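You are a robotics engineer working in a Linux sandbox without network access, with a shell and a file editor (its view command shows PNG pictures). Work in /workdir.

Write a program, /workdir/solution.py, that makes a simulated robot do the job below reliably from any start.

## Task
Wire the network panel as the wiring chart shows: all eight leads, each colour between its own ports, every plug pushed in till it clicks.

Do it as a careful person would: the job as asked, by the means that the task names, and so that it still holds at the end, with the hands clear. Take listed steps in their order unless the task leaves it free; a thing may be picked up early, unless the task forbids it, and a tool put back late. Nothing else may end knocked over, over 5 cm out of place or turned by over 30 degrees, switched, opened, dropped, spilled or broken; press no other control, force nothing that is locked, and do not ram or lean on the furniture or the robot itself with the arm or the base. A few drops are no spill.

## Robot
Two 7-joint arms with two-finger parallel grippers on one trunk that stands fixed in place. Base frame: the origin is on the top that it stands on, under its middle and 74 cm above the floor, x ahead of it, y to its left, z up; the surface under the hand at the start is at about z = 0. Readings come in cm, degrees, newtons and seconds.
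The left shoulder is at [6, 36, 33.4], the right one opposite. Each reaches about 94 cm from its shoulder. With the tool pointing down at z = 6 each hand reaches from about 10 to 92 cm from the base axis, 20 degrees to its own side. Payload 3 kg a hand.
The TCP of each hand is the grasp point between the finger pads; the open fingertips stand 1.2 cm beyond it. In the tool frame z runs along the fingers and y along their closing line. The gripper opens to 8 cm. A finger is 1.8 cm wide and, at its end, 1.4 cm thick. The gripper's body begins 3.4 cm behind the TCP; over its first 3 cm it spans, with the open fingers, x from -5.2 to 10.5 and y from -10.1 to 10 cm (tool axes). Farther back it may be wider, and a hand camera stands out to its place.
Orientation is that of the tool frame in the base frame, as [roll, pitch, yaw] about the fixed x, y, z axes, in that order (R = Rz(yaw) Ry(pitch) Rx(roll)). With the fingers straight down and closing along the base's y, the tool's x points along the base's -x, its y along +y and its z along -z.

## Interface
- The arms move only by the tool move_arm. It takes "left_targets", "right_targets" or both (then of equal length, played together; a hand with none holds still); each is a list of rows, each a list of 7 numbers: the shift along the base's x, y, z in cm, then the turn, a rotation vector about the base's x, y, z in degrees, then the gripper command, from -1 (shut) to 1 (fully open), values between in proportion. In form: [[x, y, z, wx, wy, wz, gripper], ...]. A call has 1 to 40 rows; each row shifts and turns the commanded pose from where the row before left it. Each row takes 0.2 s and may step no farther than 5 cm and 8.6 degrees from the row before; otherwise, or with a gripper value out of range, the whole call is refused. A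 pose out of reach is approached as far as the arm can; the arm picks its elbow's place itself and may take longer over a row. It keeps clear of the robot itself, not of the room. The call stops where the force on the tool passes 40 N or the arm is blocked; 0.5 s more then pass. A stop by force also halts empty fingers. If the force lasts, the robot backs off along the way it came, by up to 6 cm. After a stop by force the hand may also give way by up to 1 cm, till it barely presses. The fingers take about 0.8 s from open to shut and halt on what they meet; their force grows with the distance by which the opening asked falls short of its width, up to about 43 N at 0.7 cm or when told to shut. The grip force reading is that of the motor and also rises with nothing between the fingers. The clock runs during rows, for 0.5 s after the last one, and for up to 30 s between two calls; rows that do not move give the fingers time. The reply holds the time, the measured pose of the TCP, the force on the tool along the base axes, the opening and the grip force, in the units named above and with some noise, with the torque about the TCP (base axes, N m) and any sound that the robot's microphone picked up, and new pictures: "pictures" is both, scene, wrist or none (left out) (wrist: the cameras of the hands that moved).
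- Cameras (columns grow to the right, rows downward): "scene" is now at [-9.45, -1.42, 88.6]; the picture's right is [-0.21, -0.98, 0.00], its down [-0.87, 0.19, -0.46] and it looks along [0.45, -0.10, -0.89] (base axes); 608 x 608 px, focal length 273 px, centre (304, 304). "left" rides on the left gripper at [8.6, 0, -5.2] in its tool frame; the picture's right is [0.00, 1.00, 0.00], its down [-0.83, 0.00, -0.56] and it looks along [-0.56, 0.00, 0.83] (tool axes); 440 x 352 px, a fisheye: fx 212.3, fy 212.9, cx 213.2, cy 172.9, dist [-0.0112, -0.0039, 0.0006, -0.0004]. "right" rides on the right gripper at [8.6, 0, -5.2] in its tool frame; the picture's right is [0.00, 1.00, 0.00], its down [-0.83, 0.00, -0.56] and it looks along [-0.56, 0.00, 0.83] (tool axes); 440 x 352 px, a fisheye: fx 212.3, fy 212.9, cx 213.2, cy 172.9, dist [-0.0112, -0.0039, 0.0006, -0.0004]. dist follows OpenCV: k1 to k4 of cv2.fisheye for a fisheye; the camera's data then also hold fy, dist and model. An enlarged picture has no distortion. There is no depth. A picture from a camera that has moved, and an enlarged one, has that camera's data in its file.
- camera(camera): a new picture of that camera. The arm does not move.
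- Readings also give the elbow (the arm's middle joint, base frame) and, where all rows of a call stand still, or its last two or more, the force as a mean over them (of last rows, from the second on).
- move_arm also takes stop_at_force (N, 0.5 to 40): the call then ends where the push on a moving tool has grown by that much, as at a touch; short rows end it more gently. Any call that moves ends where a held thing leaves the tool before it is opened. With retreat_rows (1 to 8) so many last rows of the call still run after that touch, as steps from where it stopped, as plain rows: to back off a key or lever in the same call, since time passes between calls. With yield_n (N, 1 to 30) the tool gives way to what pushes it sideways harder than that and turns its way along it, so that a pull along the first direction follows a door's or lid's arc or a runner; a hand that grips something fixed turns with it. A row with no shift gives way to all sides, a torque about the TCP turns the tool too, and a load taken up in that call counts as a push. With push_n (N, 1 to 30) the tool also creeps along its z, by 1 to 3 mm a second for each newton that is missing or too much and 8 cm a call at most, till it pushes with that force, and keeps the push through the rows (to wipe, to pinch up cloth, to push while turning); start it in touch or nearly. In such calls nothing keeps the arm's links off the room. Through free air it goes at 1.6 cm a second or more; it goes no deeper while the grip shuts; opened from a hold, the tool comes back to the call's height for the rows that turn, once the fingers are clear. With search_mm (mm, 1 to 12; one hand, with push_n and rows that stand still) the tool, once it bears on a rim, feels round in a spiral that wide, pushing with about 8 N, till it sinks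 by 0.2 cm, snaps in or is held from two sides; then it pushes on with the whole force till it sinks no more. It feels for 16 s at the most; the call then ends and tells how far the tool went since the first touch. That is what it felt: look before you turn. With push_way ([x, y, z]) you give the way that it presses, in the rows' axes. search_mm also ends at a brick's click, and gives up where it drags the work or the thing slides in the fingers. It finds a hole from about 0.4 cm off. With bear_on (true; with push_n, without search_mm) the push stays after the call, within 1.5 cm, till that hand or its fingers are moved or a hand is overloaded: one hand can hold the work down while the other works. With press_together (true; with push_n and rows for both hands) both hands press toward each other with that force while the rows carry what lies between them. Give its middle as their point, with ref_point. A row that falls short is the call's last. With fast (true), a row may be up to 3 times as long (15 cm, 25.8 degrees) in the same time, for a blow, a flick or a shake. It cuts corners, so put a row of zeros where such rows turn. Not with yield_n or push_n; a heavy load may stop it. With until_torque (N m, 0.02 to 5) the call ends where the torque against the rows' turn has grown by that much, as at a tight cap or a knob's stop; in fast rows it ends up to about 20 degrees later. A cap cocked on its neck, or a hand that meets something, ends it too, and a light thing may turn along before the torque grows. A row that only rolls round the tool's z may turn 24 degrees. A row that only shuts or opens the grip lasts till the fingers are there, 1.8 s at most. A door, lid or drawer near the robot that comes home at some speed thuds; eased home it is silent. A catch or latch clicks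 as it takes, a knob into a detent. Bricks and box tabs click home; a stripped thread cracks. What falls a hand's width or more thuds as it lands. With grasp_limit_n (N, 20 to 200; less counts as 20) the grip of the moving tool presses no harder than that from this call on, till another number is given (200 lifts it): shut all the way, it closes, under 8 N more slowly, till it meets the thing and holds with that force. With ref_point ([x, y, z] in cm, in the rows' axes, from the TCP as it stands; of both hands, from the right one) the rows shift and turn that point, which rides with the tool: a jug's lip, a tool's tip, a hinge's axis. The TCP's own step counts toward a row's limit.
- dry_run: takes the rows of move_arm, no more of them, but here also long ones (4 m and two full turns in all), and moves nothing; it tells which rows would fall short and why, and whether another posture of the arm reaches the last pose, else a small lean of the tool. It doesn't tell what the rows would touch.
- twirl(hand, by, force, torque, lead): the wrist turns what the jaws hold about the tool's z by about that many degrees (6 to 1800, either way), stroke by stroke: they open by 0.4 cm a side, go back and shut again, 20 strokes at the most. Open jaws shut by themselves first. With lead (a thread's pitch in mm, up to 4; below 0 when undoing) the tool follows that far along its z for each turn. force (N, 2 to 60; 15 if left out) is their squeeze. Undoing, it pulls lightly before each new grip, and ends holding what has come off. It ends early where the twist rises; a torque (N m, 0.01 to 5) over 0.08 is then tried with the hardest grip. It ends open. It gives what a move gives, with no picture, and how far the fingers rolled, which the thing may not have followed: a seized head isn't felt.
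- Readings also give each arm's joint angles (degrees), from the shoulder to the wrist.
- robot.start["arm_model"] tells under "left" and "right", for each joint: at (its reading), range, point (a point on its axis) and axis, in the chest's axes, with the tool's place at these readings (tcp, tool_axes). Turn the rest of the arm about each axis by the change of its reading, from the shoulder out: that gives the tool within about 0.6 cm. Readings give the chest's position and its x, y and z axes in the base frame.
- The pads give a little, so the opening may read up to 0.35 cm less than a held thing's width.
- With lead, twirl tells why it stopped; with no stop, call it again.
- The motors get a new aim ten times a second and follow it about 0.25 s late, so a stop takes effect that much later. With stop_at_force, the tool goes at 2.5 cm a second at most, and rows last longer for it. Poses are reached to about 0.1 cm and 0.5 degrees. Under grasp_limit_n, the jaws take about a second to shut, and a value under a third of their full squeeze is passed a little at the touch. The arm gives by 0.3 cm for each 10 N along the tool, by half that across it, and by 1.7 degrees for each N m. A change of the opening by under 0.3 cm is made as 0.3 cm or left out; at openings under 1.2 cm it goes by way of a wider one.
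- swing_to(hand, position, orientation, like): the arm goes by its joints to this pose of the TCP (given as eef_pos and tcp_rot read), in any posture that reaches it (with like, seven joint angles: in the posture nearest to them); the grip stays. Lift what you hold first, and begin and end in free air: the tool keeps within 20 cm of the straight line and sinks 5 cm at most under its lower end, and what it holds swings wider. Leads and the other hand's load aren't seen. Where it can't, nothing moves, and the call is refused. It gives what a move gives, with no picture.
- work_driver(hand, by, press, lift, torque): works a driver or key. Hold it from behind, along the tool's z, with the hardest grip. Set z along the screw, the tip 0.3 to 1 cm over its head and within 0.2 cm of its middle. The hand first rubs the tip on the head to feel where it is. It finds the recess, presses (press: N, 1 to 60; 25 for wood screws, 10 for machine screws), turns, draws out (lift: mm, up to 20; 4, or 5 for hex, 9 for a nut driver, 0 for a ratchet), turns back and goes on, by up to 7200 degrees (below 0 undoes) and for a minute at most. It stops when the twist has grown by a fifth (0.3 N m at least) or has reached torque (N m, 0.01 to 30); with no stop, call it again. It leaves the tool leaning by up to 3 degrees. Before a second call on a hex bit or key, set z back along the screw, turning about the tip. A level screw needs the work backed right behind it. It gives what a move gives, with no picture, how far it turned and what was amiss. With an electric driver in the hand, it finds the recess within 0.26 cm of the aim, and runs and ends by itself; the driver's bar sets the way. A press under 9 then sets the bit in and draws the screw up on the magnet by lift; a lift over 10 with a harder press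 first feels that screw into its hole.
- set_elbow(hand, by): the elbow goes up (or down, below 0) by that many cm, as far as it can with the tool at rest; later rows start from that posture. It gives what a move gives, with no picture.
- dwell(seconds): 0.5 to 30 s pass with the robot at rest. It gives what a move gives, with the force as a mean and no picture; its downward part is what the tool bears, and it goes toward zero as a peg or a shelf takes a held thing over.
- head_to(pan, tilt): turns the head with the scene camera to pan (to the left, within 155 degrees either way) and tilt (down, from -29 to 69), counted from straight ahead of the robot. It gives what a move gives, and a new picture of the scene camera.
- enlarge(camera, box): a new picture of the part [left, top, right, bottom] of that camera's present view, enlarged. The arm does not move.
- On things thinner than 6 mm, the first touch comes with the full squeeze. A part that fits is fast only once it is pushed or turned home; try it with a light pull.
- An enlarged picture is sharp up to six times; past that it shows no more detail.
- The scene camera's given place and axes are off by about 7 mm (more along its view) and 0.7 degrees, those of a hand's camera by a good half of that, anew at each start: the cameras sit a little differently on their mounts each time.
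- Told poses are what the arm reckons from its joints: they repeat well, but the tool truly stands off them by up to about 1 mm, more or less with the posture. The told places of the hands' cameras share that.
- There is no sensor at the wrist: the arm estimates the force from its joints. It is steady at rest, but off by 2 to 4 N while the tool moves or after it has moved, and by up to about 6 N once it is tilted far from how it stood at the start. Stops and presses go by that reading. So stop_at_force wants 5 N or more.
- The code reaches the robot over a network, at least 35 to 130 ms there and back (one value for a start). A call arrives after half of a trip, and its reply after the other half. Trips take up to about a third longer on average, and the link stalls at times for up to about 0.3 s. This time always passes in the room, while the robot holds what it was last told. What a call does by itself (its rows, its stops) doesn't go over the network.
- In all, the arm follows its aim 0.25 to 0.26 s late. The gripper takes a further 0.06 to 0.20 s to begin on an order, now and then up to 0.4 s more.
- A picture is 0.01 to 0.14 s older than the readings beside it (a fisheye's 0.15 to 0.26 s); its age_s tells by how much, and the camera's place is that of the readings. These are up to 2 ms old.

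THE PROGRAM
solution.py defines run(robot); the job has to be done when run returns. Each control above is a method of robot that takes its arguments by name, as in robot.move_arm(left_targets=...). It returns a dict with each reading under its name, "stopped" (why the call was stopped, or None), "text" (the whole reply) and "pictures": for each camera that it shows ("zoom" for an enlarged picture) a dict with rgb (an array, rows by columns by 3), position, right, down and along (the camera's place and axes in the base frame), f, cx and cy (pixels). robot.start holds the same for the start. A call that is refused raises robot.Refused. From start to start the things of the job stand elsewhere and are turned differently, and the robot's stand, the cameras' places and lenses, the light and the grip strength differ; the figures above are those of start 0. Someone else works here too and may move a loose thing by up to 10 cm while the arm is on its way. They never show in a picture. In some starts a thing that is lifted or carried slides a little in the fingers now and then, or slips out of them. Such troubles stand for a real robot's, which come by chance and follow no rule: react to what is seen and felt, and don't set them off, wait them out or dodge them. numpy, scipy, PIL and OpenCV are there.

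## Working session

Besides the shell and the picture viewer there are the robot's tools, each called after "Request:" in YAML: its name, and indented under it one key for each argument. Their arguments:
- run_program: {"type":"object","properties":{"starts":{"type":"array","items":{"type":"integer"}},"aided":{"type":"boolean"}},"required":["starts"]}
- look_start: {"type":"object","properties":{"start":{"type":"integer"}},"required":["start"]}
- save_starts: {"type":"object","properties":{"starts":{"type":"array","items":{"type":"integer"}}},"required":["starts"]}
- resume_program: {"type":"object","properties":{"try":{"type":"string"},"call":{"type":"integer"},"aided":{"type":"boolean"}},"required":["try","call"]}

Start 0 reads:
clock: 0.0
left_eef_pos: [58.26, 11.4, 34.55]
left_tcp_rot: [-180.0, 0.0, -179.9]
left_ft_force: [0.0, 0.0, 0.0]
left_wrist_torque: [0.0, 0.0, 0.0]
left_opening: 8.0
left_grip_force: 0.1
left_joint angles: [21.3, 4.6, 4.0, 110.8, -0.4, 64.7, 25.5]
left_elbow: [15.81, 31.59, 64.3]
right_eef_pos: [46.48, -27.74, 35.23]
right_tcp_rot: [-179.9, -0.1, 180.0]
right_ft_force: [0.0, 0.0, 0.0]
right_wrist_torque: [0.0, 0.0, 0.0]
right_opening: 8.0
right_grip_force: 0.1
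right_joint angles: [6.1, -24.5, 5.0, 140.7, 2.3, 63.9, 9.6]
right_elbow: [0.4, -35.9, 65.58]
chest position: [-0.02, -0.0, 33.38]
chest axes: [[1.0, 0.0, 0.0], [0.0, 1.0, 0.0], [0.0, 0.0, 1.0]]
head pan, tilt: [-12.2, 62.9]
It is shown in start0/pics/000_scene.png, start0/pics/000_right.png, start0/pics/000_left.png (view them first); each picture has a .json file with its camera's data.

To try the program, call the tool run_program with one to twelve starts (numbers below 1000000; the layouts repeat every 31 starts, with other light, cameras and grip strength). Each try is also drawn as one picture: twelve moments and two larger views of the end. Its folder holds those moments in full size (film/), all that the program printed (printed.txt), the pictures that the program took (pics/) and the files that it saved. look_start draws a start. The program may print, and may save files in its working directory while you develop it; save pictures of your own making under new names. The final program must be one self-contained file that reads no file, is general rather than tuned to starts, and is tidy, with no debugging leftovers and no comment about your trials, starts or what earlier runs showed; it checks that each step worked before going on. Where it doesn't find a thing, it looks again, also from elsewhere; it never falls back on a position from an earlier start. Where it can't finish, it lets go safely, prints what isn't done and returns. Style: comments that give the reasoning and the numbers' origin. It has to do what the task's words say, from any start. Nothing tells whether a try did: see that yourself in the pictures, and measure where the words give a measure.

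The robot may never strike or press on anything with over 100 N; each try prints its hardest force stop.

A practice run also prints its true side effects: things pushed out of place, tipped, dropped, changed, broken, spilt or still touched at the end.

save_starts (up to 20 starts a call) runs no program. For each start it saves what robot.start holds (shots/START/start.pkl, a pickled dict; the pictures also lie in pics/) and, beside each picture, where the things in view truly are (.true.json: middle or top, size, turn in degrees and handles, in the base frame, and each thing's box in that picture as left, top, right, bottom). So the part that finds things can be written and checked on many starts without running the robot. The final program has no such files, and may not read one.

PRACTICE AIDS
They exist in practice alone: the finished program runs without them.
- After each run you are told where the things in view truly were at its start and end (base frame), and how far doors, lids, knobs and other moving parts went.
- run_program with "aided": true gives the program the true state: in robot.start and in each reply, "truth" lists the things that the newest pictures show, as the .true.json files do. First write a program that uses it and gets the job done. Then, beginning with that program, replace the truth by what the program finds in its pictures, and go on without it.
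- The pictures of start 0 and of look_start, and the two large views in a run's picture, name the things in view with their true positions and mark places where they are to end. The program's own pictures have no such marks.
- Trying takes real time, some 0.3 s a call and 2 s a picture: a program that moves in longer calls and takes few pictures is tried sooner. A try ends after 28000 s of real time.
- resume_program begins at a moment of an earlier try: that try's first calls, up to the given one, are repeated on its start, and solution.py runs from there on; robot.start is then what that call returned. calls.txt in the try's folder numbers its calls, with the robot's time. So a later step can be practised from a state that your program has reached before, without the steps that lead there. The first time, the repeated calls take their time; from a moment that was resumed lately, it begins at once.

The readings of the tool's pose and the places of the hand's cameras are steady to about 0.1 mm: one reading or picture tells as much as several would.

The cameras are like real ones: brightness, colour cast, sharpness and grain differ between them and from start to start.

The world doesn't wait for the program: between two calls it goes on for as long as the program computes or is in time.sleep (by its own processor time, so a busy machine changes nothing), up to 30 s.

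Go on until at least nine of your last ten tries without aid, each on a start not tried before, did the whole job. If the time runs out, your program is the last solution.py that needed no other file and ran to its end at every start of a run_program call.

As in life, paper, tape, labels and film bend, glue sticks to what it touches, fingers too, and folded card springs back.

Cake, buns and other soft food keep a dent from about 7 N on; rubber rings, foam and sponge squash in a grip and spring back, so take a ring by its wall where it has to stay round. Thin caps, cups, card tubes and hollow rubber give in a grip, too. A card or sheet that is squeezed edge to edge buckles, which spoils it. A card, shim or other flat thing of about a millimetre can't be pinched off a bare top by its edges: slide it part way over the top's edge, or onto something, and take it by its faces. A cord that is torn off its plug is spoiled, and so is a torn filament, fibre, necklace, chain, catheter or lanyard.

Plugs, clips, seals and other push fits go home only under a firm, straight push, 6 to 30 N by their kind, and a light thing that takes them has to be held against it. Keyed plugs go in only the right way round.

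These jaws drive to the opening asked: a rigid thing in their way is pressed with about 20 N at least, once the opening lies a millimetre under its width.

```bash
cd /workdir; ls -laR . | head -50; cat start0/pics/*.json; nproc; python3 -c "import cv2, numpy, scipy; print(cv2.__version__, numpy.__version__, scipy.__version__)"
```

```text
.:
total 16
drwxr-xr-x  4 agent agent 4096 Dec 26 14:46 .
drwxr-xr-x 22 root  root  4096 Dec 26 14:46 ..
drwxr-xr-x  2 agent agent 4096 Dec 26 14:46 pics
drwxr-xr-x  3 agent agent 4096 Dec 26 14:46 start0

./pics:
total 8
drwxr-xr-x 2 agent agent 4096 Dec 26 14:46 .
drwxr-xr-x 4 agent agent 4096 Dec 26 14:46 ..

./start0:
total 12
drwxr-xr-x 3 agent agent 4096 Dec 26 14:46 .
drwxr-xr-x 4 agent agent 4096 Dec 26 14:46 ..
drwxr-xr-x 2 agent agent 4096 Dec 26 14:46 pics

./start0/pics:
total 1096
drwxr-xr-x 2 agent agent   4096 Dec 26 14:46 .
drwxr-xr-x 3 agent agent   4096 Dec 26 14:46 ..
-rw-r--r-- 1 agent agent    271 Jan  1  1970 000_left.json
-rw-r--r-- 1 agent agent 278165 Jan  1  1970 000_left.png
-rw-r--r-- 1 agent agent    272 Jan  1  1970 000_right.json
-rw-r--r-- 1 agent agent 256534 Jan  1  1970 000_right.png
-rw-r--r-- 1 agent agent    194 Jan  1  1970 000_scene.json
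-rw-r--r-- 1 agent agent 563772 Jan  1  1970 000_scene.png
{"position": [49.68, 11.46, 39.75], "right": [0.0001, 1.0, -0.0003], "down": [0.8272, 0.0001, 0.5618], "along": [0.5618, -0.0004, -0.8272], "f": 212.3, "cx": 213.2, "cy": 172.9, "fy": 212.9, "dist": [-0.0112, -0.0039, 0.0006, -0.0004], "model": "fisheye", "age_s": 0.227}{"position": [37.88, -27.71, 40.43], "right": [0.0001, 1.0, -0.0015], "down": [0.8284, 0.0007, 0.5602], "along": [0.5602, -0.0014, -0.8284], "f": 212.3, "cx": 213.2, "cy": 172.9, "fy": 212.9, "dist": [-0.0112, -0.0039, 0.0006, -0.0004], "model": "fisheye", "age_s": 0.205}{"position": [-9.45, -1.42, 88.6], "right": [-0.2106, -0.9776, 0.0], "down": [-0.8702, 0.1875, -0.4557], "along": [0.4455, -0.096, -0.8901], "f": 272.8, "cx": 304.0, "cy": 304.0, "age_s": 0.039}2
4.12.0 2.3.5 1.16.1
```

View /workdir/start0/pics/000_scene.png

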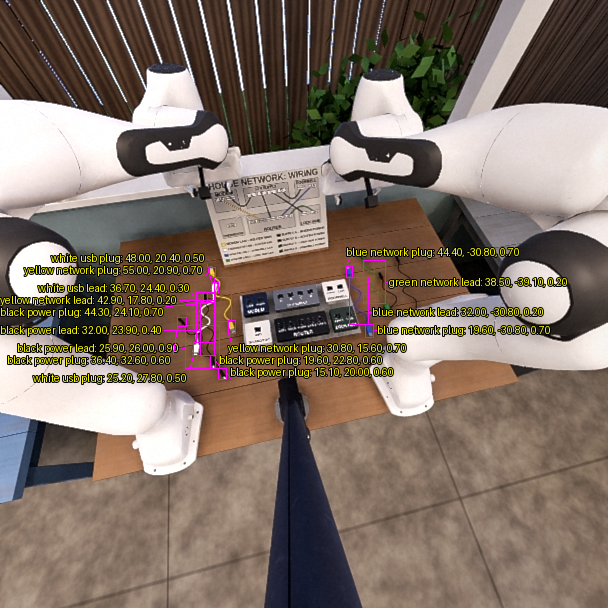

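View /workdir/start0/pics/000_right.png

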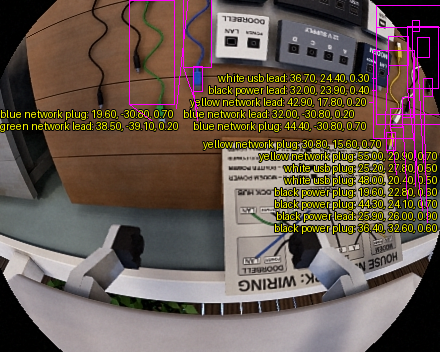

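View /workdir/start0/pics/000_left.png

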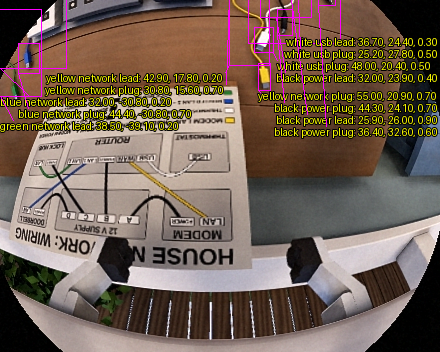

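Request:
save_starts:
  starts: [0,1,2,3,4,5,6,7,8,9,10,11,12,13,14,15,16,17,18,19]

```text
shots/0: start.pkl, pics/000_scene.true.json, pics/000_right.true.json, pics/000_left.true.json
shots/1: start.pkl, pics/000_scene.true.json, pics/000_right.true.json, pics/000_left.true.json
shots/2: start.pkl, pics/000_scene.true.json, pics/000_right.true.json, pics/000_left.true.json
shots/3: start.pkl, pics/000_scene.true.json, pics/000_right.true.json, pics/000_left.true.json
shots/4: start.pkl, pics/000_scene.true.json, pics/000_right.true.json, pics/000_left.true.json
shots/5: start.pkl, pics/000_scene.true.json, pics/000_right.true.json, pics/000_left.true.json
shots/6: start.pkl, pics/000_scene.true.json, pics/000_right.true.json, pics/000_left.true.json
shots/7: start.pkl, pics/000_scene.true.json, pics/000_right.true.json, pics/000_left.true.json
shots/8: start.pkl, pics/000_scene.true.json, pics/000_right.true.json, pics/000_left.true.json
shots/9: start.pkl, pics/000_scene.true.json, pics/000_right.true.json, pics/000_left.true.json
shots/10: start.pkl, pics/000_scene.true.json, pics/000_right.true.json, pics/000_left.true.json
shots/11: start.pkl, pics/000_scene.true.json, pics/000_right.true.json, pics/000_left.true.json
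shots/12: start.pkl, pics/000_scene.true.json, pics/000_right.true.json, pics/000_left.true.json
shots/13: start.pkl, pics/000_scene.true.json, pics/000_right.true.json, pics/000_left.true.json
shots/14: start.pkl, pics/000_scene.true.json, pics/000_right.true.json, pics/000_left.true.json
shots/15: start.pkl, pics/000_scene.true.json, pics/000_right.true.json, pics/000_left.true.json
shots/16: start.pkl, pics/000_scene.true.json, pics/000_right.true.json, pics/000_left.true.json
shots/17: start.pkl, pics/000_scene.true.json, pics/000_right.true.json, pics/000_left.true.json
shots/18: start.pkl, pics/000_scene.true.json, pics/000_right.true.json, pics/000_left.true.json
shots/19: start.pkl, pics/000_scene.true.json, pics/000_right.true.json, pics/000_left.true.json
```

Request:
look_start:
  start: 1

```text
clock: 0.0
left_eef_pos: [68.28, 12.76, 25.87]
left_tcp_rot: [-180.0, 0.0, -180.0]
left_ft_force: [0.0, 0.0, 0.0]
left_wrist_torque: [0.0, 0.0, 0.0]
left_opening: 8.01
left_grip_force: 0.1
left_joint angles: [17.4, 24.1, 3.5, 96.4, -1.7, 59.6, 21.5]
left_elbow: [25.3, 29.41, 58.91]
right_eef_pos: [45.24, -30.41, 33.29]
right_tcp_rot: [180.0, 0.0, 180.0]
right_ft_force: [0.0, 0.0, 0.0]
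right_wrist_torque: [0.0, 0.0, 0.0]
right_opening: 8.01
right_grip_force: 0.0
right_joint angles: [3.7, -26.6, 4.2, 145.5, 2.1, 61.1, 6.4]
right_elbow: [-0.81, -35.79, 65.31]
chest position: [-0.0, 0.01, 33.4]
chest axes: [[1.0, 0.0, 0.0], [0.0, 1.0, 0.0], [0.0, 0.0, 1.0]]
head pan, tilt: [-13.5, 61.3]
pictures: runs/002_start1/pics/000_scene.png, runs/002_start1/pics/000_right.png, runs/002_start1/pics/000_left.png
```

```bash
cd /workdir; ls shots/0 shots/0/pics; cat shots/0/pics/000_scene.true.json; echo; python3 -c "
import pickle
d=pickle.load(open('shots/0/start.pkl','rb'))
for k,v in d.items():
    if k!='pictures': print(k, repr(v))
for k,v in d['pictures'].items():
    print(k, {a:(b if a!='rgb' else b.shape) for a,b in v.items()})
"
```

```text
shots/0:
pics
start.pkl

shots/0/pics:
000_left.json
000_left.png
000_left.true.json
000_right.json
000_right.png
000_right.true.json
000_scene.json
000_scene.png
000_scene.true.json
{"time_s": 0.0, "things": [{"name": "yellow network lead", "centre": [42.9, 17.8, 0.2], "corners": [[32.9, 16.1, 0.7], [32.9, 16.1, 0.7], [52.9, 20.4, 0.7], [52.9, 20.4, 0.7]], "top_z": 0.7, "box": [214, 277, 231, 321]}, {"name": "yellow network plug", "centre": [30.8, 15.6, 0.7], "size": [1.5, 1.3, 4.8], "yaw": -78.0, "tilt": 90, "foot_top_z": [0.0, 1.3], "box": [228, 320, 235, 333]}, {"name": "yellow network plug", "centre": [55.0, 20.9, 0.7], "size": [1.5, 1.3, 4.8], "yaw": -78.0, "tilt": 90, "foot_top_z": [0.0, 1.3], "box": [209, 267, 215, 277]}, {"name": "white usb lead", "centre": [36.7, 24.4, 0.3], "corners": [[27.1, 27.4, 0.5], [46.1, 21.1, 0.5], [46.1, 21.1, 0.5], [27.1, 27.4, 0.5]], "top_z": 0.6, "box": [196, 292, 215, 342]}, {"name": "white usb plug", "centre": [25.2, 27.8, 0.5], "size": [1.6, 1.0, 4.4], "yaw": -102.0, "tilt": 90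, "foot_top_z": [0.0, 1.0], "box": [193, 342, 200, 355]}, {"name": "white usb plug", "centre": [48.0, 20.4, 0.5], "size": [1.6, 1.0, 4.4], "yaw": -109.0, "tilt": 90, "foot_top_z": [0.0, 1.0], "box": [211, 282, 218, 293]}, {"name": "black power lead", "centre": [32.0, 23.9, 0.4], "corners": [[21.7, 23.0, 0.6], [21.7, 23.0, 0.6], [42.3, 24.1, 0.7], [42.3, 24.1, 0.7]], "top_z": 0.7, "box": [200, 302, 214, 355]}, {"name": "black power plug", "centre": [19.6, 22.8, 0.6], "size": [1.2, 1.2, 4.5], "yaw": -83.0, "tilt": 90, "foot_top_z": [0.0, 1.2], "box": [210, 355, 215, 368]}, {"name": "black power plug", "centre": [44.3, 24.1, 0.7], "size": [1.2, 1.2, 4.5], "yaw": -91.0, "tilt": 87, "foot_top_z": [-0.1, 1.4], "box": [203, 292, 207, 303]}, {"name": "black power lead", "centre": [25.9, 26.0, 0.9], "corners": [[16.9, 20.9, 0.6], [16.9, 20.9, 0.6], [34.7, 31.4, 0.6], [34.7, 31.4, 0.6]], "top_z": 1.9, "box": [185, 325, 219, 368]}, {"name": "black power plug", "centre": [15.1, 20.0, 0.6], "size": [1.2, 1.2, 4.5], "yaw": 115.0, "tilt": 90, "foot_top_z": [-0.2, 1.4], "box": [218, 368, 226, 379]}, {"name": "black power plug", "centre": [36.4, 32.6, 0.6], "size": [1.2, 1.2, 4.5], "yaw": 125.0, "tilt": 90, "foot_top_z": [-0.2, 1.4], "box": [177, 317, 186, 326]}, {"name": "blue network lead", "centre": [32.0, -30.8, 0.2], "corners": [[21.8, -30.8, 0.7], [42.2, -30.8, 0.7], [42.2, -30.8, 0.7], [21.8, -30.8, 0.7]], "top_z": 0.7, "box": [349, 277, 368, 324]}, {"name": "blue network plug", "centre": [19.6, -30.8, 0.7], "size": [1.5, 1.3, 4.8], "yaw": -90.0, "tilt": 90, "foot_top_z": [0.0, 1.3], "box": [365, 324, 373, 337]}, {"name": "blue network plug", "centre": [44.4, -30.8, 0.7], "size": [1.5, 1.3, 4.8], "yaw": -90.0, "tilt": 90, "foot_top_z": [0.0, 1.3], "box": [346, 266, 352, 277]}, {"name":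 "green network lead", "centre": [38.5, -39.1, 0.2], "corners": [[28.4, -39.8, 0.7], [48.7, -38.4, 0.7], [48.7, -38.4, 0.7], [28.4, -39.8, 0.7]], "top_z": 0.7, "box": [363, 260, 385, 303]}]}
stopped None
text 'clock: 0.0\nleft_eef_pos: [58.26, 11.4, 34.55]\nleft_tcp_rot: [-180.0, 0.0, -179.9]\nleft_ft_force: [0.0, 0.0, 0.0]\nleft_wrist_torque: [0.0, 0.0, 0.0]\nleft_opening: 8.0\nleft_grip_force: 0.1\nleft_joint angles: [21.3, 4.6, 4.0, 110.8, -0.4, 64.7, 25.5]\nleft_elbow: [15.81, 31.59, 64.3]\nright_eef_pos: [46.48, -27.74, 35.23]\nright_tcp_rot: [-179.9, -0.1, 180.0]\nright_ft_force: [0.0, 0.0, 0.0]\nright_wrist_torque: [0.0, 0.0, 0.0]\nright_opening: 8.0\nright_grip_force: 0.1\nright_joint angles: [6.1, -24.5, 5.0, 140.7, 2.3, 63.9, 9.6]\nright_elbow: [0.4, -35.9, 65.58]\nchest position: [-0.02, -0.0, 33.38]\nchest axes: [[1.0, 0.0, 0.0], [0.0, 1.0, 0.0], [0.0, 0.0, 1.0]]\nhead pan, tilt: [-12.2, 62.9]'
clock 0.0
left_eef_pos [58.26, 11.4, 34.55]
left_tcp_rot [-180.0, 0.0, -179.9]
left_ft_force [0.0, 0.0, 0.0]
left_wrist_torque [0.0, 0.0, 0.0]
left_opening 8.0
left_grip_force 0.1
left_joint angles [21.3, 4.6, 4.0, 110.8, -0.4, 64.7, 25.5]
left_elbow [15.81, 31.59, 64.3]
right_eef_pos [46.48, -27.74, 35.23]
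right_tcp_rot [-179.9, -0.1, 180.0]
right_ft_force [0.0, 0.0, 0.0]
right_wrist_torque [0.0, 0.0, 0.0]
right_opening 8.0
right_grip_force 0.1
right_joint angles [6.1, -24.5, 5.0, 140.7, 2.3, 63.9, 9.6]
right_elbow [0.4, -35.9, 65.58]
chest position [-0.02, -0.0, 33.38]
chest axes [[1.0, 0.0, 0.0], [0.0, 1.0, 0.0], [0.0, 0.0, 1.0]]
head pan, tilt [-12.2, 62.9]
arm_model {'left': {'at': [21.3, 4.55, 4.0, 110.8, -0.35, 64.68, 25.49], 'range': [[-164.0, 164.0], [-99.0, 99.0], [-164.0, 164.0], [6.0, 174.0], [-164.0, 164.0], [-33.0, 179.0], [-209.0, 119.0]], 'point': [[6.0, 36.0, 0.0], [6.0, 36.0, 0.0], [8.34, 35.09, 31.5], [15.77, 31.57, 30.85], [50.32, 15.19, 21.87], [50.32, 15.19, 21.87], [58.26, 11.41, 11.17]], 'axis': [[0.0, 0.0, -1.0], [0.3633, 0.9317, 0.0], [-0.0739, 0.0288, -0.9968], [0.4272, 0.9041, -0.0055], [-0.8161, 0.3883, 0.428], [0.4296, 0.903, 0.0], [0.0003, -0.0002, 1.0]], 'slides': [False, False, False, False, False, False, False], 'tcp': [58.26, 11.41, 1.17], 'tool_axes': [[-1.0, -0.0009, 0.0003], [-0.0009, 1.0, 0.0002], [-0.0003, 0.0002, -1.0]]}, 'right': {'at': [6.08, -24.45, 5.0, 140.67, 2.26, 63.86, 9.59], 'range': [[-164.0, 164.0], [-99.0, 99.0], [-164.0, 164.0], [6.0, 174.0], [-164.0, 164.0], [-33.0, 179.0], [-209.0, 119.0]], 'point': [[6.0, -36.0, 0.0], [6.0, -36.0, 0.0], [-7.01, -37.38, 28.77], [0.36, -35.88, 32.17], [37.85, -29.19, 22.56], [37.85, -29.19, 22.56], [46.5, -27.73, 11.84]], 'axis': [[0.0, 0.0, 1.0], [-0.1059, 0.9944, 0.0], [-0.4116, -0.0438, 0.9103], [-0.1844, 0.9822, -0.0361], [0.884, 0.1497, -0.4428], [-0.1673, 0.9859, -0.0007], [-0.0024, -0.0011, -1.0]], 'slides': [False, False, False, False, False, False, False], 'tcp': [46.47, -27.75, 1.84], 'tool_axes': [[-1.0, -0.0007, 0.0024], [-0.0007, 1.0, -0.0011], [-0.0024, -0.0011, -1.0]]}}
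scene {'position': array([-9.45, -1.42, 88.6 ]), 'right': array([-0.2106, -0.9776,  0.    ]), 'down': array([-0.8702,  0.1875, -0.4557]), 'along': array([ 0.4455, -0.096 , -0.8901]), 'f': 272.8, 'cx': 304.0, 'cy': 304.0, 'age_s': 0.039, 'rgb': (608, 608, 3)}
right {'position': array([ 37.88, -27.71,  40.43]), 'right': array([ 1.0e-04,  1.0e+00, -1.5e-03]), 'down': array([8.284e-01, 7.000e-04, 5.602e-01]), 'along': array([ 0.5602, -0.0014, -0.8284]), 'f': 212.3, 'cx': 213.2, 'cy': 172.9, 'fy': 212.9, 'dist': array([-0.0112, -0.0039,  0.0006, -0.0004]), 'model': 'fisheye', 'age_s': 0.205, 'rgb': (352, 440, 3)}
left {'position': array([49.68, 11.46, 39.75]), 'right': array([ 1.e-04,  1.e+00, -3.e-04]), 'down': array([8.272e-01, 1.000e-04, 5.618e-01]), 'along': array([ 5.618e-01, -4.000e-04, -8.272e-01]), 'f': 212.3, 'cx': 213.2, 'cy': 172.9, 'fy': 212.9, 'dist': array([-0.0112, -0.0039,  0.0006, -0.0004]), 'model': 'fisheye', 'age_s': 0.227, 'rgb': (352, 440, 3)}
```

View /workdir/runs/002_start1/pics/000_scene.png

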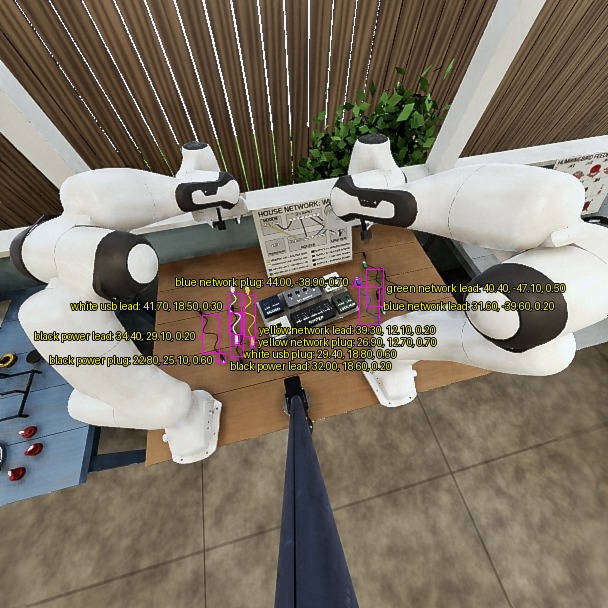

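```bash
cd /workdir; mkdir -p tmp; cat > tmp/mont.py <<'E'
import pickle, numpy as np, cv2, sys
ims=[]
for s in range(20):
    d=pickle.load(open(f'shots/{s}/start.pkl','rb'))
    p=d['pictures']['scene']
    # top-down warp
    xs=np.linspace(75,5,280); ys=np.linspace(60,-60,480)
    X,Y=np.meshgrid(xs,ys,indexing='ij')
    P=np.stack([X,Y,0*X],-1)-p['position']
    u=p['cx']+p['f']*(P@p['right'])/(P@p['along']); v=p['cy']+p['f']*(P@p['down'])/(P@p['along'])
    im=cv2.remap(p['rgb'],u.astype('f4'),v.astype('f4'),cv2.INTER_CUBIC)
    cv2.putText(im,str(s),(5,20),0,0.7,(255,0,0),2)
    ims.append(im)
    print(s,p['f'],p['position'],d['left_eef_pos'],d['right_eef_pos'],d['head pan, tilt'], d['pictures']['left']['f'], d['pictures']['left']['rgb'].shape, d['pictures']['left'].get('model'), d['chest position'])
for k in range(2):
    a=ims[k*10:k*10+10]+[0*ims[0]]*2
    m=np.vstack([np.hstack(a[i*3:i*3+3]) for i in range(4)])
    cv2.imwrite(f'tmp/m{k}.png',m[...,::-1])
E
python3 tmp/mont.py
```

```text
0 272.8 [-9.45 -1.42 88.6 ] [58.26, 11.4, 34.55] [46.48, -27.74, 35.23] [-12.2, 62.9] 212.3 (352, 440, 3) fisheye [-0.02, -0.0, 33.38]
1 232.3 [-9.27 -1.61 88.78] [68.28, 12.76, 25.87] [45.24, -30.41, 33.29] [-13.5, 61.3] 212.3 (352, 440, 3) fisheye [-0.0, 0.01, 33.4]
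2 251.1 [-9.28 -0.79 88.67] [50.66, 20.21, 32.78] [50.88, -26.48, 33.27] [-6.7, 62.3] 212.3 (352, 440, 3) fisheye [0.01, -0.0, 33.41]
3 275.1 [-9.87 -2.14 88.42] [56.18, 6.85, 25.53] [48.97, -29.56, 32.56] [-19.2, 64.5] 212.3 (352, 440, 3) fisheye [-0.0, -0.01, 33.41]
4 296.7 [-9.5  -0.62 88.46] [51.82, 22.93, 32.34] [57.79, -30.56, 29.93] [-5.5, 64.1] 212.3 (352, 440, 3) fisheye [-0.02, -0.0, 33.39]
5 289.9 [-9.340e+00  1.000e-02  8.857e+01] [53.86, 30.4, 31.7] [61.82, -14.07, 31.19] [0.1, 63.2] 212.3 (352, 440, 3) fisheye [0.0, -0.01, 33.4]
6 302.7 [-9.330e+00  8.000e-02  8.858e+01] [61.4, 28.16, 31.96] [66.14, -18.38, 25.62] [0.8, 63.1] 212.3 (352, 440, 3) fisheye [0.0, 0.0, 33.41]
7 256.5 [-9.65 -1.88 88.54] [63.8, 16.18, 28.64] [48.0, -37.01, 30.84] [-16.5, 63.5] 212.3 (352, 440, 3) fisheye [-0.01, 0.0, 33.4]
8 283.2 [-9.43 -1.47 88.63] [57.76, 11.76, 25.95] [57.2, -38.12, 24.74] [-12.6, 62.6] 212.3 (352, 440, 3) fisheye [-0.01, -0.01, 33.39]
9 249.6 [-9.49 -0.36 88.45] [51.11, 41.6, 26.7] [58.13, -15.31, 30.38] [-3.2, 64.2] 212.3 (352, 440, 3) fisheye [0.01, 0.02, 33.4]
10 250.2 [-8.82 -2.39 89.47] [57.6, 14.9, 28.6] [51.55, -29.22, 33.13] [-18.4, 55.9] 212.3 (352, 440, 3) fisheye [0.0, 0.0, 33.39]
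11 297.0 [-9.68 -0.4  88.3 ] [58.54, 26.05, 26.97] [52.81, -22.14, 30.26] [-3.6, 65.6] 212.3 (352, 440, 3) fisheye [-0.01, 0.01, 33.39]
12 270.9 [-9.51 -0.73 88.46] [58.21, 29.29, 25.81] [56.67, -20.35, 25.4] [-6.4, 64.1] 212.3 (352, 440, 3) fisheye [0.0, -0.0, 33.4]
13 248.6 [-9.34 -1.57 88.72] [55.82, 4.49, 30.49] [51.41, -31.25, 33.48] [-13.3, 61.8] 212.3 (352, 440, 3) fisheye [-0.0, -0.02, 33.4]
14 307.5 [-10.09  -2.4   88.34] [57.93, -4.02, 31.73] [45.83, -38.13, 30.63] [-22.1, 65.2] 212.3 (352, 440, 3) fisheye [0.02, -0.02, 33.41]
15 292.7 [-9.39 -1.56 88.69] [55.2, 8.99, 28.19] [48.53, -27.26, 29.45] [-13.3, 62.2] 212.3 (352, 440, 3) fisheye [0.0, -0.01, 33.41]
16 253.6 [-9.72 -1.76 88.44] [62.32, 16.5, 29.53] [58.72, -34.23, 29.5] [-15.6, 64.2] 212.3 (352, 440, 3) fisheye [-0.0, -0.0, 33.39]
17 304.8 [-9.02 -1.29 88.97] [55.33, 8.57, 33.39] [54.6, -34.3, 33.82] [-10.4, 59.8] 212.3 (352, 440, 3) fisheye [-0.01, -0.01, 33.4]
18 301.3 [-10.12   0.32  87.96] [55.61, 33.54, 35.71] [54.96, -17.35, 35.61] [3.1, 68.8] 212.3 (352, 440, 3) fisheye [0.01, -0.0, 33.39]
19 267.0 [-9.35 -0.59 88.58] [57.3, 33.06, 25.32] [50.89, -18.28, 30.95] [-5.1, 63.0] 212.3 (352, 440, 3) fisheye [-0.01, 0.02, 33.39]
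```

View /workdir/tmp/m0.png

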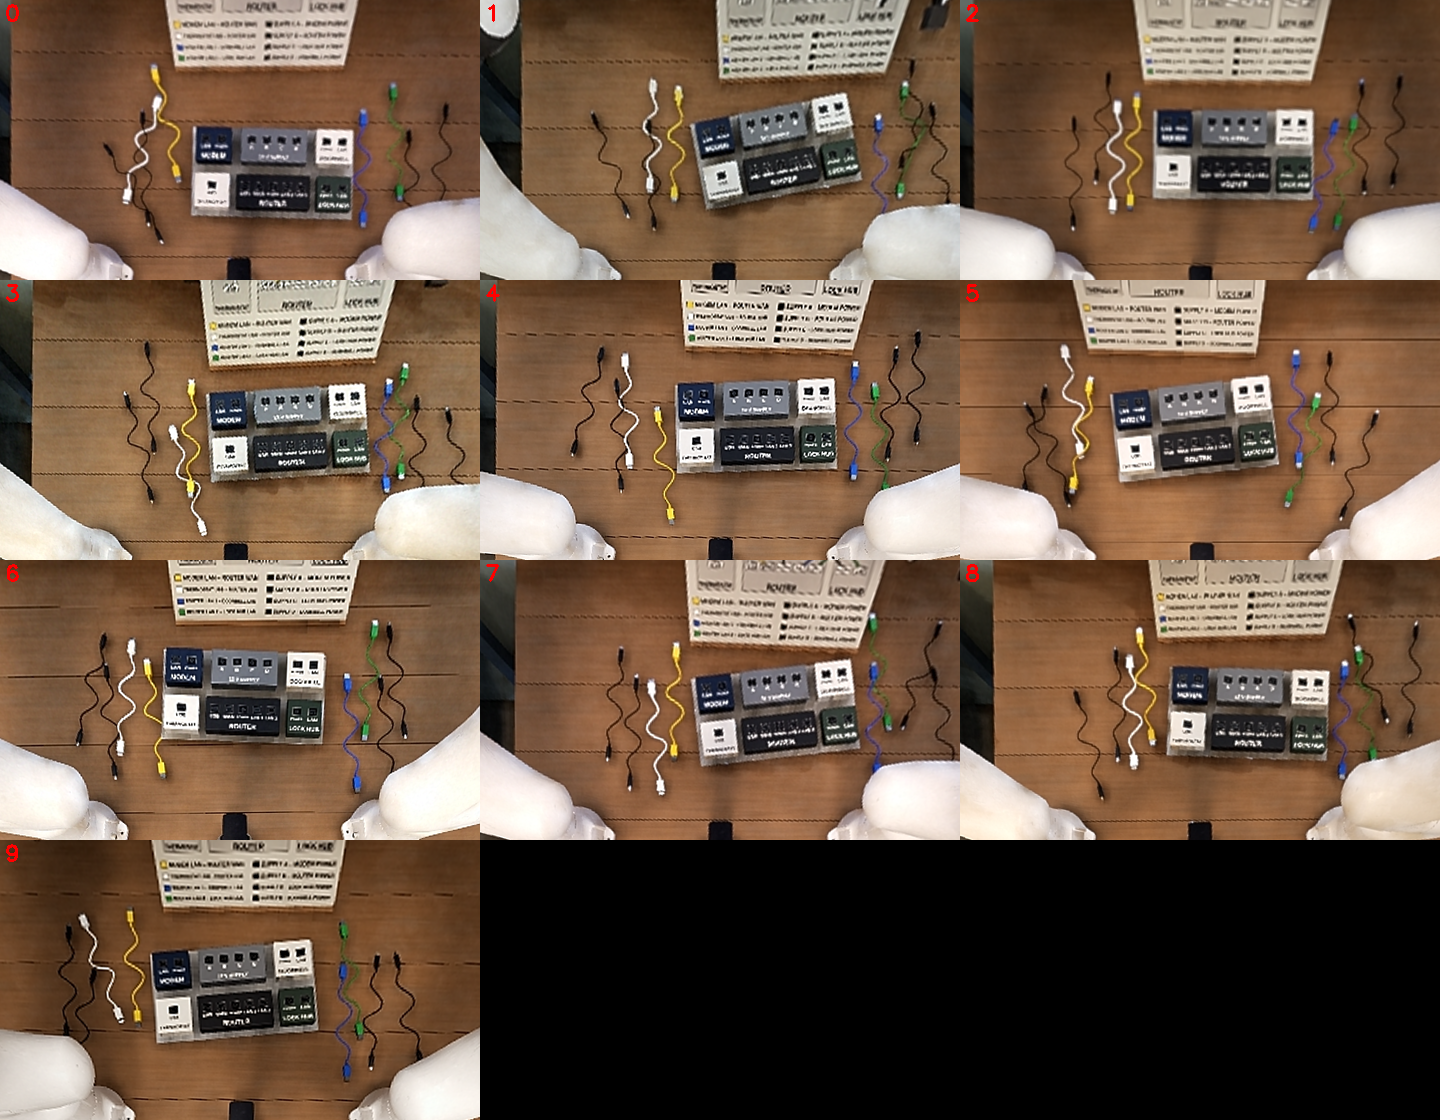

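View /workdir/tmp/m1.png

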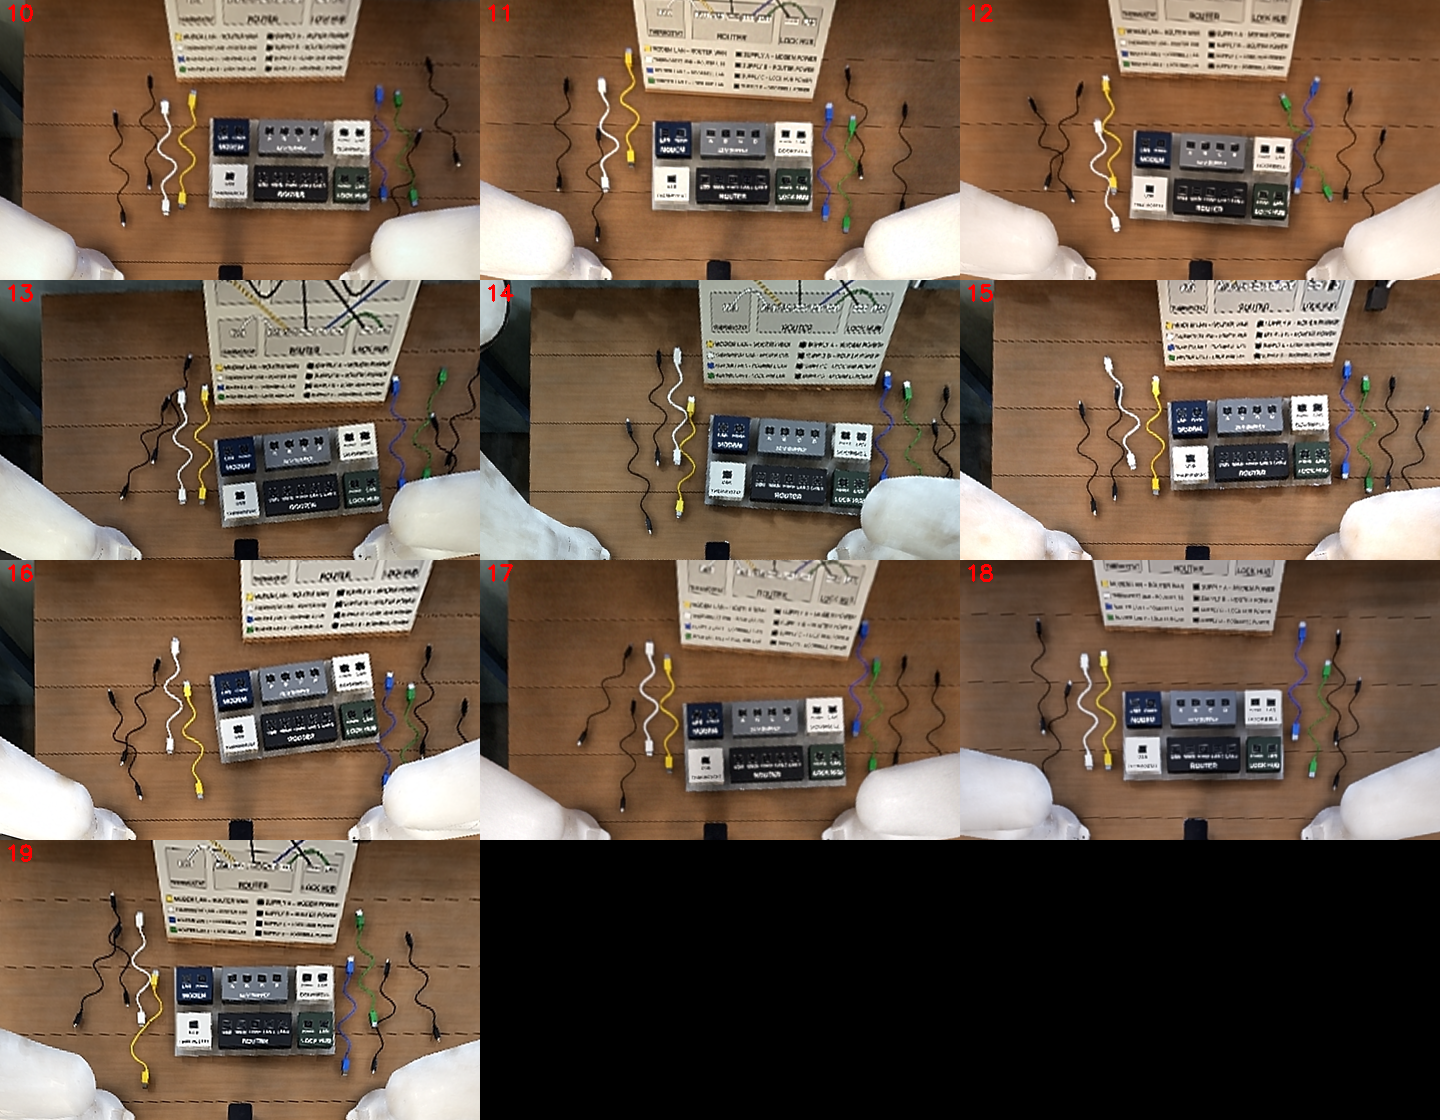

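```bash
cd /workdir; cat > solution.py <<'E'
import numpy as np
from scipy.spatial.transform import Rotation as Rot

def Rof(r,h): return Rot.from_euler('xyz', r[h+'_tcp_rot'], degrees=True).as_matrix()
DOWN=np.diag([-1.,1,-1])
def run(robot):
    st={'r':robot.start}
    def goto(h,p,R,g=1,**k):
        r=st['r']; p0=np.array(r[h+'_eef_pos']); R0=Rof(r,h)
        d=np.array(p)-p0; w=np.degrees(Rot.from_matrix(R@R0.T).as_rotvec())
        n=int(max(np.linalg.norm(d)/4,np.linalg.norm(w)/8))+1
        rows=[list(d/n)+list(w/n)+[g]]*n+[[0]*6+[g]]
        st['r']=robot.move_arm(**{h+'_targets':rows},**k)
        print(st['r']['text'])
    Ry=lambda a: Rot.from_euler('y',a,degrees=True).as_matrix()
    robot.enlarge(camera='scene',box=[200,155,340,275])
    robot.enlarge(camera='scene',box=[230,260,370,360])
    # camera straight down
    goto('left',[36,-6,22],Ry(34)@DOWN,pictures='wrist')
    robot.enlarge(camera='left',box=[20,60,220,260])
    robot.enlarge(camera='left',box=[200,60,400,260])
    goto('left',[36,0,12],Ry(34)@DOWN,pictures='wrist')
    robot.enlarge(camera='left',box=[113,70,313,270])
    goto('left',[32,-12,12],Ry(34)@DOWN,pictures='wrist')
    robot.enlarge(camera='left',box=[113,70,313,270])
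    goto('left',[32,22,20],Ry(34)@DOWN,pictures='wrist')
    goto('left',[32,22,8],Ry(34)@DOWN,pictures='wrist')
    robot.enlarge(camera='left',box=[60,20,360,300])
    goto('left',[52,21,7],Ry(34)@DOWN,pictures='both')
    robot.enlarge(camera='left',box=[113,70,313,270])
E
```

```text
(no output)
```

Request:
run_program:
  starts: [0]
  aided: true

```text
start 0: the program ran to its end; ended at 13 s after 14 calls; force stops 0; side effects: none; picture: runs/003_start0/film.png
truly, at the start (base frame, cm): yellow network lead middle [42.9, 17.8, 0.2]; yellow network plug middle [30.8, 15.6, 0.7], turned -78.0 degrees; yellow network plug middle [55.0, 20.9, 0.7], turned -78.0 degrees; white usb lead middle [36.7, 24.4, 0.3]; white usb plug middle [25.2, 27.8, 0.5], turned -102.0 degrees; white usb plug middle [48.0, 20.4, 0.5], turned -109.0 degrees; black power lead middle [32.0, 23.9, 0.4]; black power plug middle [19.6, 22.8, 0.6], turned -83.0 degrees; black power plug middle [44.3, 24.1, 0.7], turned -91.0 degrees; black power lead middle [25.9, 26.0, 0.9]; black power plug middle [15.1, 20.0, 0.6], turned 115.0 degrees; black power plug middle [36.4, 32.6, 0.6], turned 125.0 degrees; blue network lead middle [32.0, -30.8, 0.2]; blue network plug middle [19.6, -30.8, 0.7], turned -90.0 degrees; blue network plug middle [44.4, -30.8, 0.7], turned -90.0 degrees; green network lead middle [38.5, -39.1, 0.2]
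truly, at the end (base frame, cm): yellow network lead middle [42.9, 17.8, 0.2]; yellow network plug middle [30.8, 15.6, 0.7], turned -78.0 degrees; yellow network plug middle [55.0, 20.9, 0.7], turned -78.0 degrees; white usb lead middle [36.7, 24.4, 0.3]; white usb plug middle [25.2, 27.8, 0.5], turned -102.0 degrees; white usb plug middle [48.0, 20.4, 0.5], turned -109.0 degrees; black power lead middle [32.0, 23.9, 0.4]; black power plug middle [19.6, 22.8, 0.6], turned -83.0 degrees; black power plug middle [44.3, 24.1, 0.7], turned -91.0 degrees; black power lead middle [25.9, 26.0, 0.9]; black power plug middle [15.1, 20.0, 0.6], turned 115.0 degrees; black power plug middle [36.4, 32.6, 0.6], turned 125.0 degrees; blue network lead middle [32.0, -30.8, 0.2]; blue network plug middle [19.6, -30.8, 0.7], turned -90.0 degrees; blue network plug middle [44.4, -30.8, 0.7], turned -90.0 degrees; green network lead middle [38.5, -39.1, 0.2]
llow a turn about the tool's z of: [300.0, -80.0]
chest position: [-0.02, -0.0, 33.38]
chest axes: [[1.0, -0.0001, 0.0], [0.0001, 1.0, 0.0], [0.0, 0.0, 1.0]]
head pan, tilt: [-12.2, 62.9]
clock: 8.9
left_eef_pos: [32.01, 21.96, 19.96]
left_tcp_rot: [179.9, -34.0, -179.9]
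left_ft_force: [-0.6, -0.9, 1.2]
left_wrist_torque: [0.17, -0.05, 0.06]
left_opening: 8.0
left_grip_force: 0.0
left_joint angles: [16.1, -11.6, 5.3, 151.5, 13.1, 72.8, 13.4]
left_elbow: [7.41, 34.8, 65.99]
right_eef_pos: [46.49, -27.7, 35.24]
right_tcp_rot: [-179.9, -0.1, -179.9]
right_ft_force: [-0.6, 0.2, 0.1]
right_wrist_torque: [-0.05, -0.08, 0.03]
right_opening: 8.0
right_grip_force: 0.0
right_joint angles: [6.1, -24.4, 5.0, 140.7, 2.3, 63.9, 9.6]
right_elbow: [0.4, -35.91, 65.61]
left joints allow a turn about the tool's z of: [220.0, -110.0]
chest position: [-0.02, -0.0, 33.38]
chest axes: [[1.0, 0.0001, 0.0], [-0.0001, 1.0, 0.0], [0.0, 0.0, 1.0]]
head pan, tilt: [-12.2, 62.9]
clock: 10.4
left_eef_pos: [32.03, 21.99, 8.02]
left_tcp_rot: [179.8, -34.1, 180.0]
left_ft_force: [1.2, -0.7, 0.2]
left_wrist_torque: [0.1, 0.23, -0.04]
left_opening: 8.0
left_grip_force: 0.0
left_joint angles: [16.3, 7.9, 6.0, 152.9, 14.5, 52.2, 10.2]
left_elbow: [17.7, 31.7, 63.6]
right_eef_pos: [46.49, -27.76, 35.24]
right_tcp_rot: [-179.9, -0.1, 180.0]
right_ft_force: [-0.9, 0.9, 0.0]
right_wrist_torque: [-0.11, -0.1, 0.0]
right_opening: 8.0
right_grip_force: 0.1
right_joint angles: [6.1, -24.5, 5.0, 140.7, 2.3, 63.9, 9.6]
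right_elbow: [0.4, -35.91, 65.61]
left joints allow a turn about the tool's z of: [220.0, -110.0]
chest position: [-0.02, -0.0, 33.38]
chest axes: [[1.0, -0.0001, 0.0], [0.0001, 1.0, 0.0], [0.0, 0.0, 1.0]]
head pan, tilt: [-12.2, 62.9]
clock: 12.6
left_eef_pos: [52.03, 21.04, 6.95]
left_tcp_rot: [-179.5, -33.9, 179.7]
left_ft_force: [0.6, -0.8, 1.8]
left_wrist_torque: [0.12, -0.05, 0.12]
left_opening: 8.0
left_grip_force: 0.1
left_joint angles: [14.5, 31.6, 0.6, 114.0, 9.0, 67.6, 9.0]
left_elbow: [28.8, 30.0, 56.0]
right_eef_pos: [46.49, -27.74, 35.24]
right_tcp_rot: [-179.9, -0.1, 180.0]
right_ft_force: [-0.9, 0.9, -0.1]
right_wrist_torque: [-0.1, -0.11, -0.02]
right_opening: 8.0
right_grip_force: 0.0
right_joint angles: [6.1, -24.5, 5.0, 140.7, 2.3, 63.9, 9.6]
right_elbow: [0.4, -35.91, 65.61]
left joints allow a turn about the tool's z of: [260.0, -140.0]
chest position: [-0.02, -0.0, 33.38]
chest axes: [[1.0, 0.0, 0.0], [0.0, 1.0, 0.0], [0.0, 0.0, 1.0]]
head pan, tilt: [-12.2, 62.9]
```

```bash
cd /workdir; ls runs/003_start0 runs/003_start0/pics; cat runs/003_start0/calls.txt | cut -c1-200; python3 -c "
from PIL import Image; import glob
for f in sorted(glob.glob('runs/003_start0/pics/*.png')): print(f, Image.open(f).size)"; cat runs/003_start0/pics/004*.json
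```

```text
runs/003_start0:
calls.txt
film
film.png
pics
printed.txt
solution.py

runs/003_start0/pics:
000_left.json
000_left.png
000_right.json
000_right.png
000_scene.json
000_scene.png
001_zoom.json
001_zoom.png
002_zoom.json
002_zoom.png
003_left.json
003_left.png
004_zoom.json
004_zoom.png
005_zoom.json
005_zoom.png
006_left.json
006_left.png
007_zoom.json
007_zoom.png
008_left.json
008_left.png
010_zoom.json
010_zoom.png
011_left.json
011_left.png
012_left.json
012_left.png
013_zoom.json
013_zoom.png
014_left.json
014_left.png
014_scene.json
014_scene.png
015_zoom.json
015_zoom.png
1 0.1 s enlarge
2 0.2 s enlarge
3 2.7 s move_arm
4 2.8 s enlarge
5 2.9 s enlarge
6 4.4 s move_arm
7 4.5 s enlarge
8 6.1 s move_arm
9 6.3 s enlarge
10 8.9 s move_arm
11 10.4 s move_arm
12 10.5 s enlarge
13 12.6 s move_arm
14 12.7 s enlarge
runs/003_start0/pics/000_left.png (440, 352)
runs/003_start0/pics/000_right.png (440, 352)
runs/003_start0/pics/000_scene.png (608, 608)
runs/003_start0/pics/001_zoom.png (608, 608)
runs/003_start0/pics/002_zoom.png (608, 608)
runs/003_start0/pics/003_left.png (440, 352)
runs/003_start0/pics/004_zoom.png (440, 440)
runs/003_start0/pics/005_zoom.png (440, 440)
runs/003_start0/pics/006_left.png (440, 352)
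runs/003_start0/pics/007_zoom.png (440, 440)
runs/003_start0/pics/008_left.png (440, 352)
runs/003_start0/pics/010_zoom.png (440, 440)
runs/003_start0/pics/011_left.png (440, 352)
runs/003_start0/pics/012_left.png (440, 352)
runs/003_start0/pics/013_zoom.png (440, 440)
runs/003_start0/pics/014_left.png (440, 352)
runs/003_start0/pics/014_scene.png (608, 608)
runs/003_start0/pics/015_zoom.png (440, 440)
{"position": [31.88, -5.97, 31.18], "right": [0.0038, 1.0, -0.0003], "down": [1.0, -0.0038, -0.0001], "along": [-0.0001, -0.0003, -1.0], "f": 271.2, "cx": 430.2, "cy": 256.1, "age_s": 0.218}
```

```bash
cd /workdir; cat > tmp/tile.py <<'E'
import sys, cv2, numpy as np
# usage: tile.py out cols cell files...
out,cols,cell=sys.argv[1],int(sys.argv[2]),int(sys.argv[3])
ims=[]
for f in sys.argv[4:]:
    im=cv2.imread(f)
    s=cell/max(im.shape[:2]); im=cv2.resize(im,None,fx=s,fy=s,interpolation=cv2.INTER_AREA if s<1 else cv2.INTER_CUBIC)
    c=np.zeros((cell,cell,3),'u1'); c[:im.shape[0],:im.shape[1]]=im[:cell,:cell]
    cv2.putText(c,f.split('/')[-1][:-4],(3,14),0,0.5,(0,255,255),1)
    ims.append(c)
while len(ims)%cols: ims.append(0*ims[0])
cv2.imwrite(out,np.vstack([np.hstack(ims[i:i+cols]) for i in range(0,len(ims),cols)]))
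E
P=runs/003_start0/pics; python3 tmp/tile.py tmp/a.png 2 608 $P/001_zoom.png $P/002_zoom.png;  python3 tmp/tile.py tmp/b.png 3 500 $P/003_left.png $P/004_zoom.png $P/007_zoom.png $P/010_zoom.png $P/013_zoom.png $P/015_zoom.png
```

```text
(no output)
```

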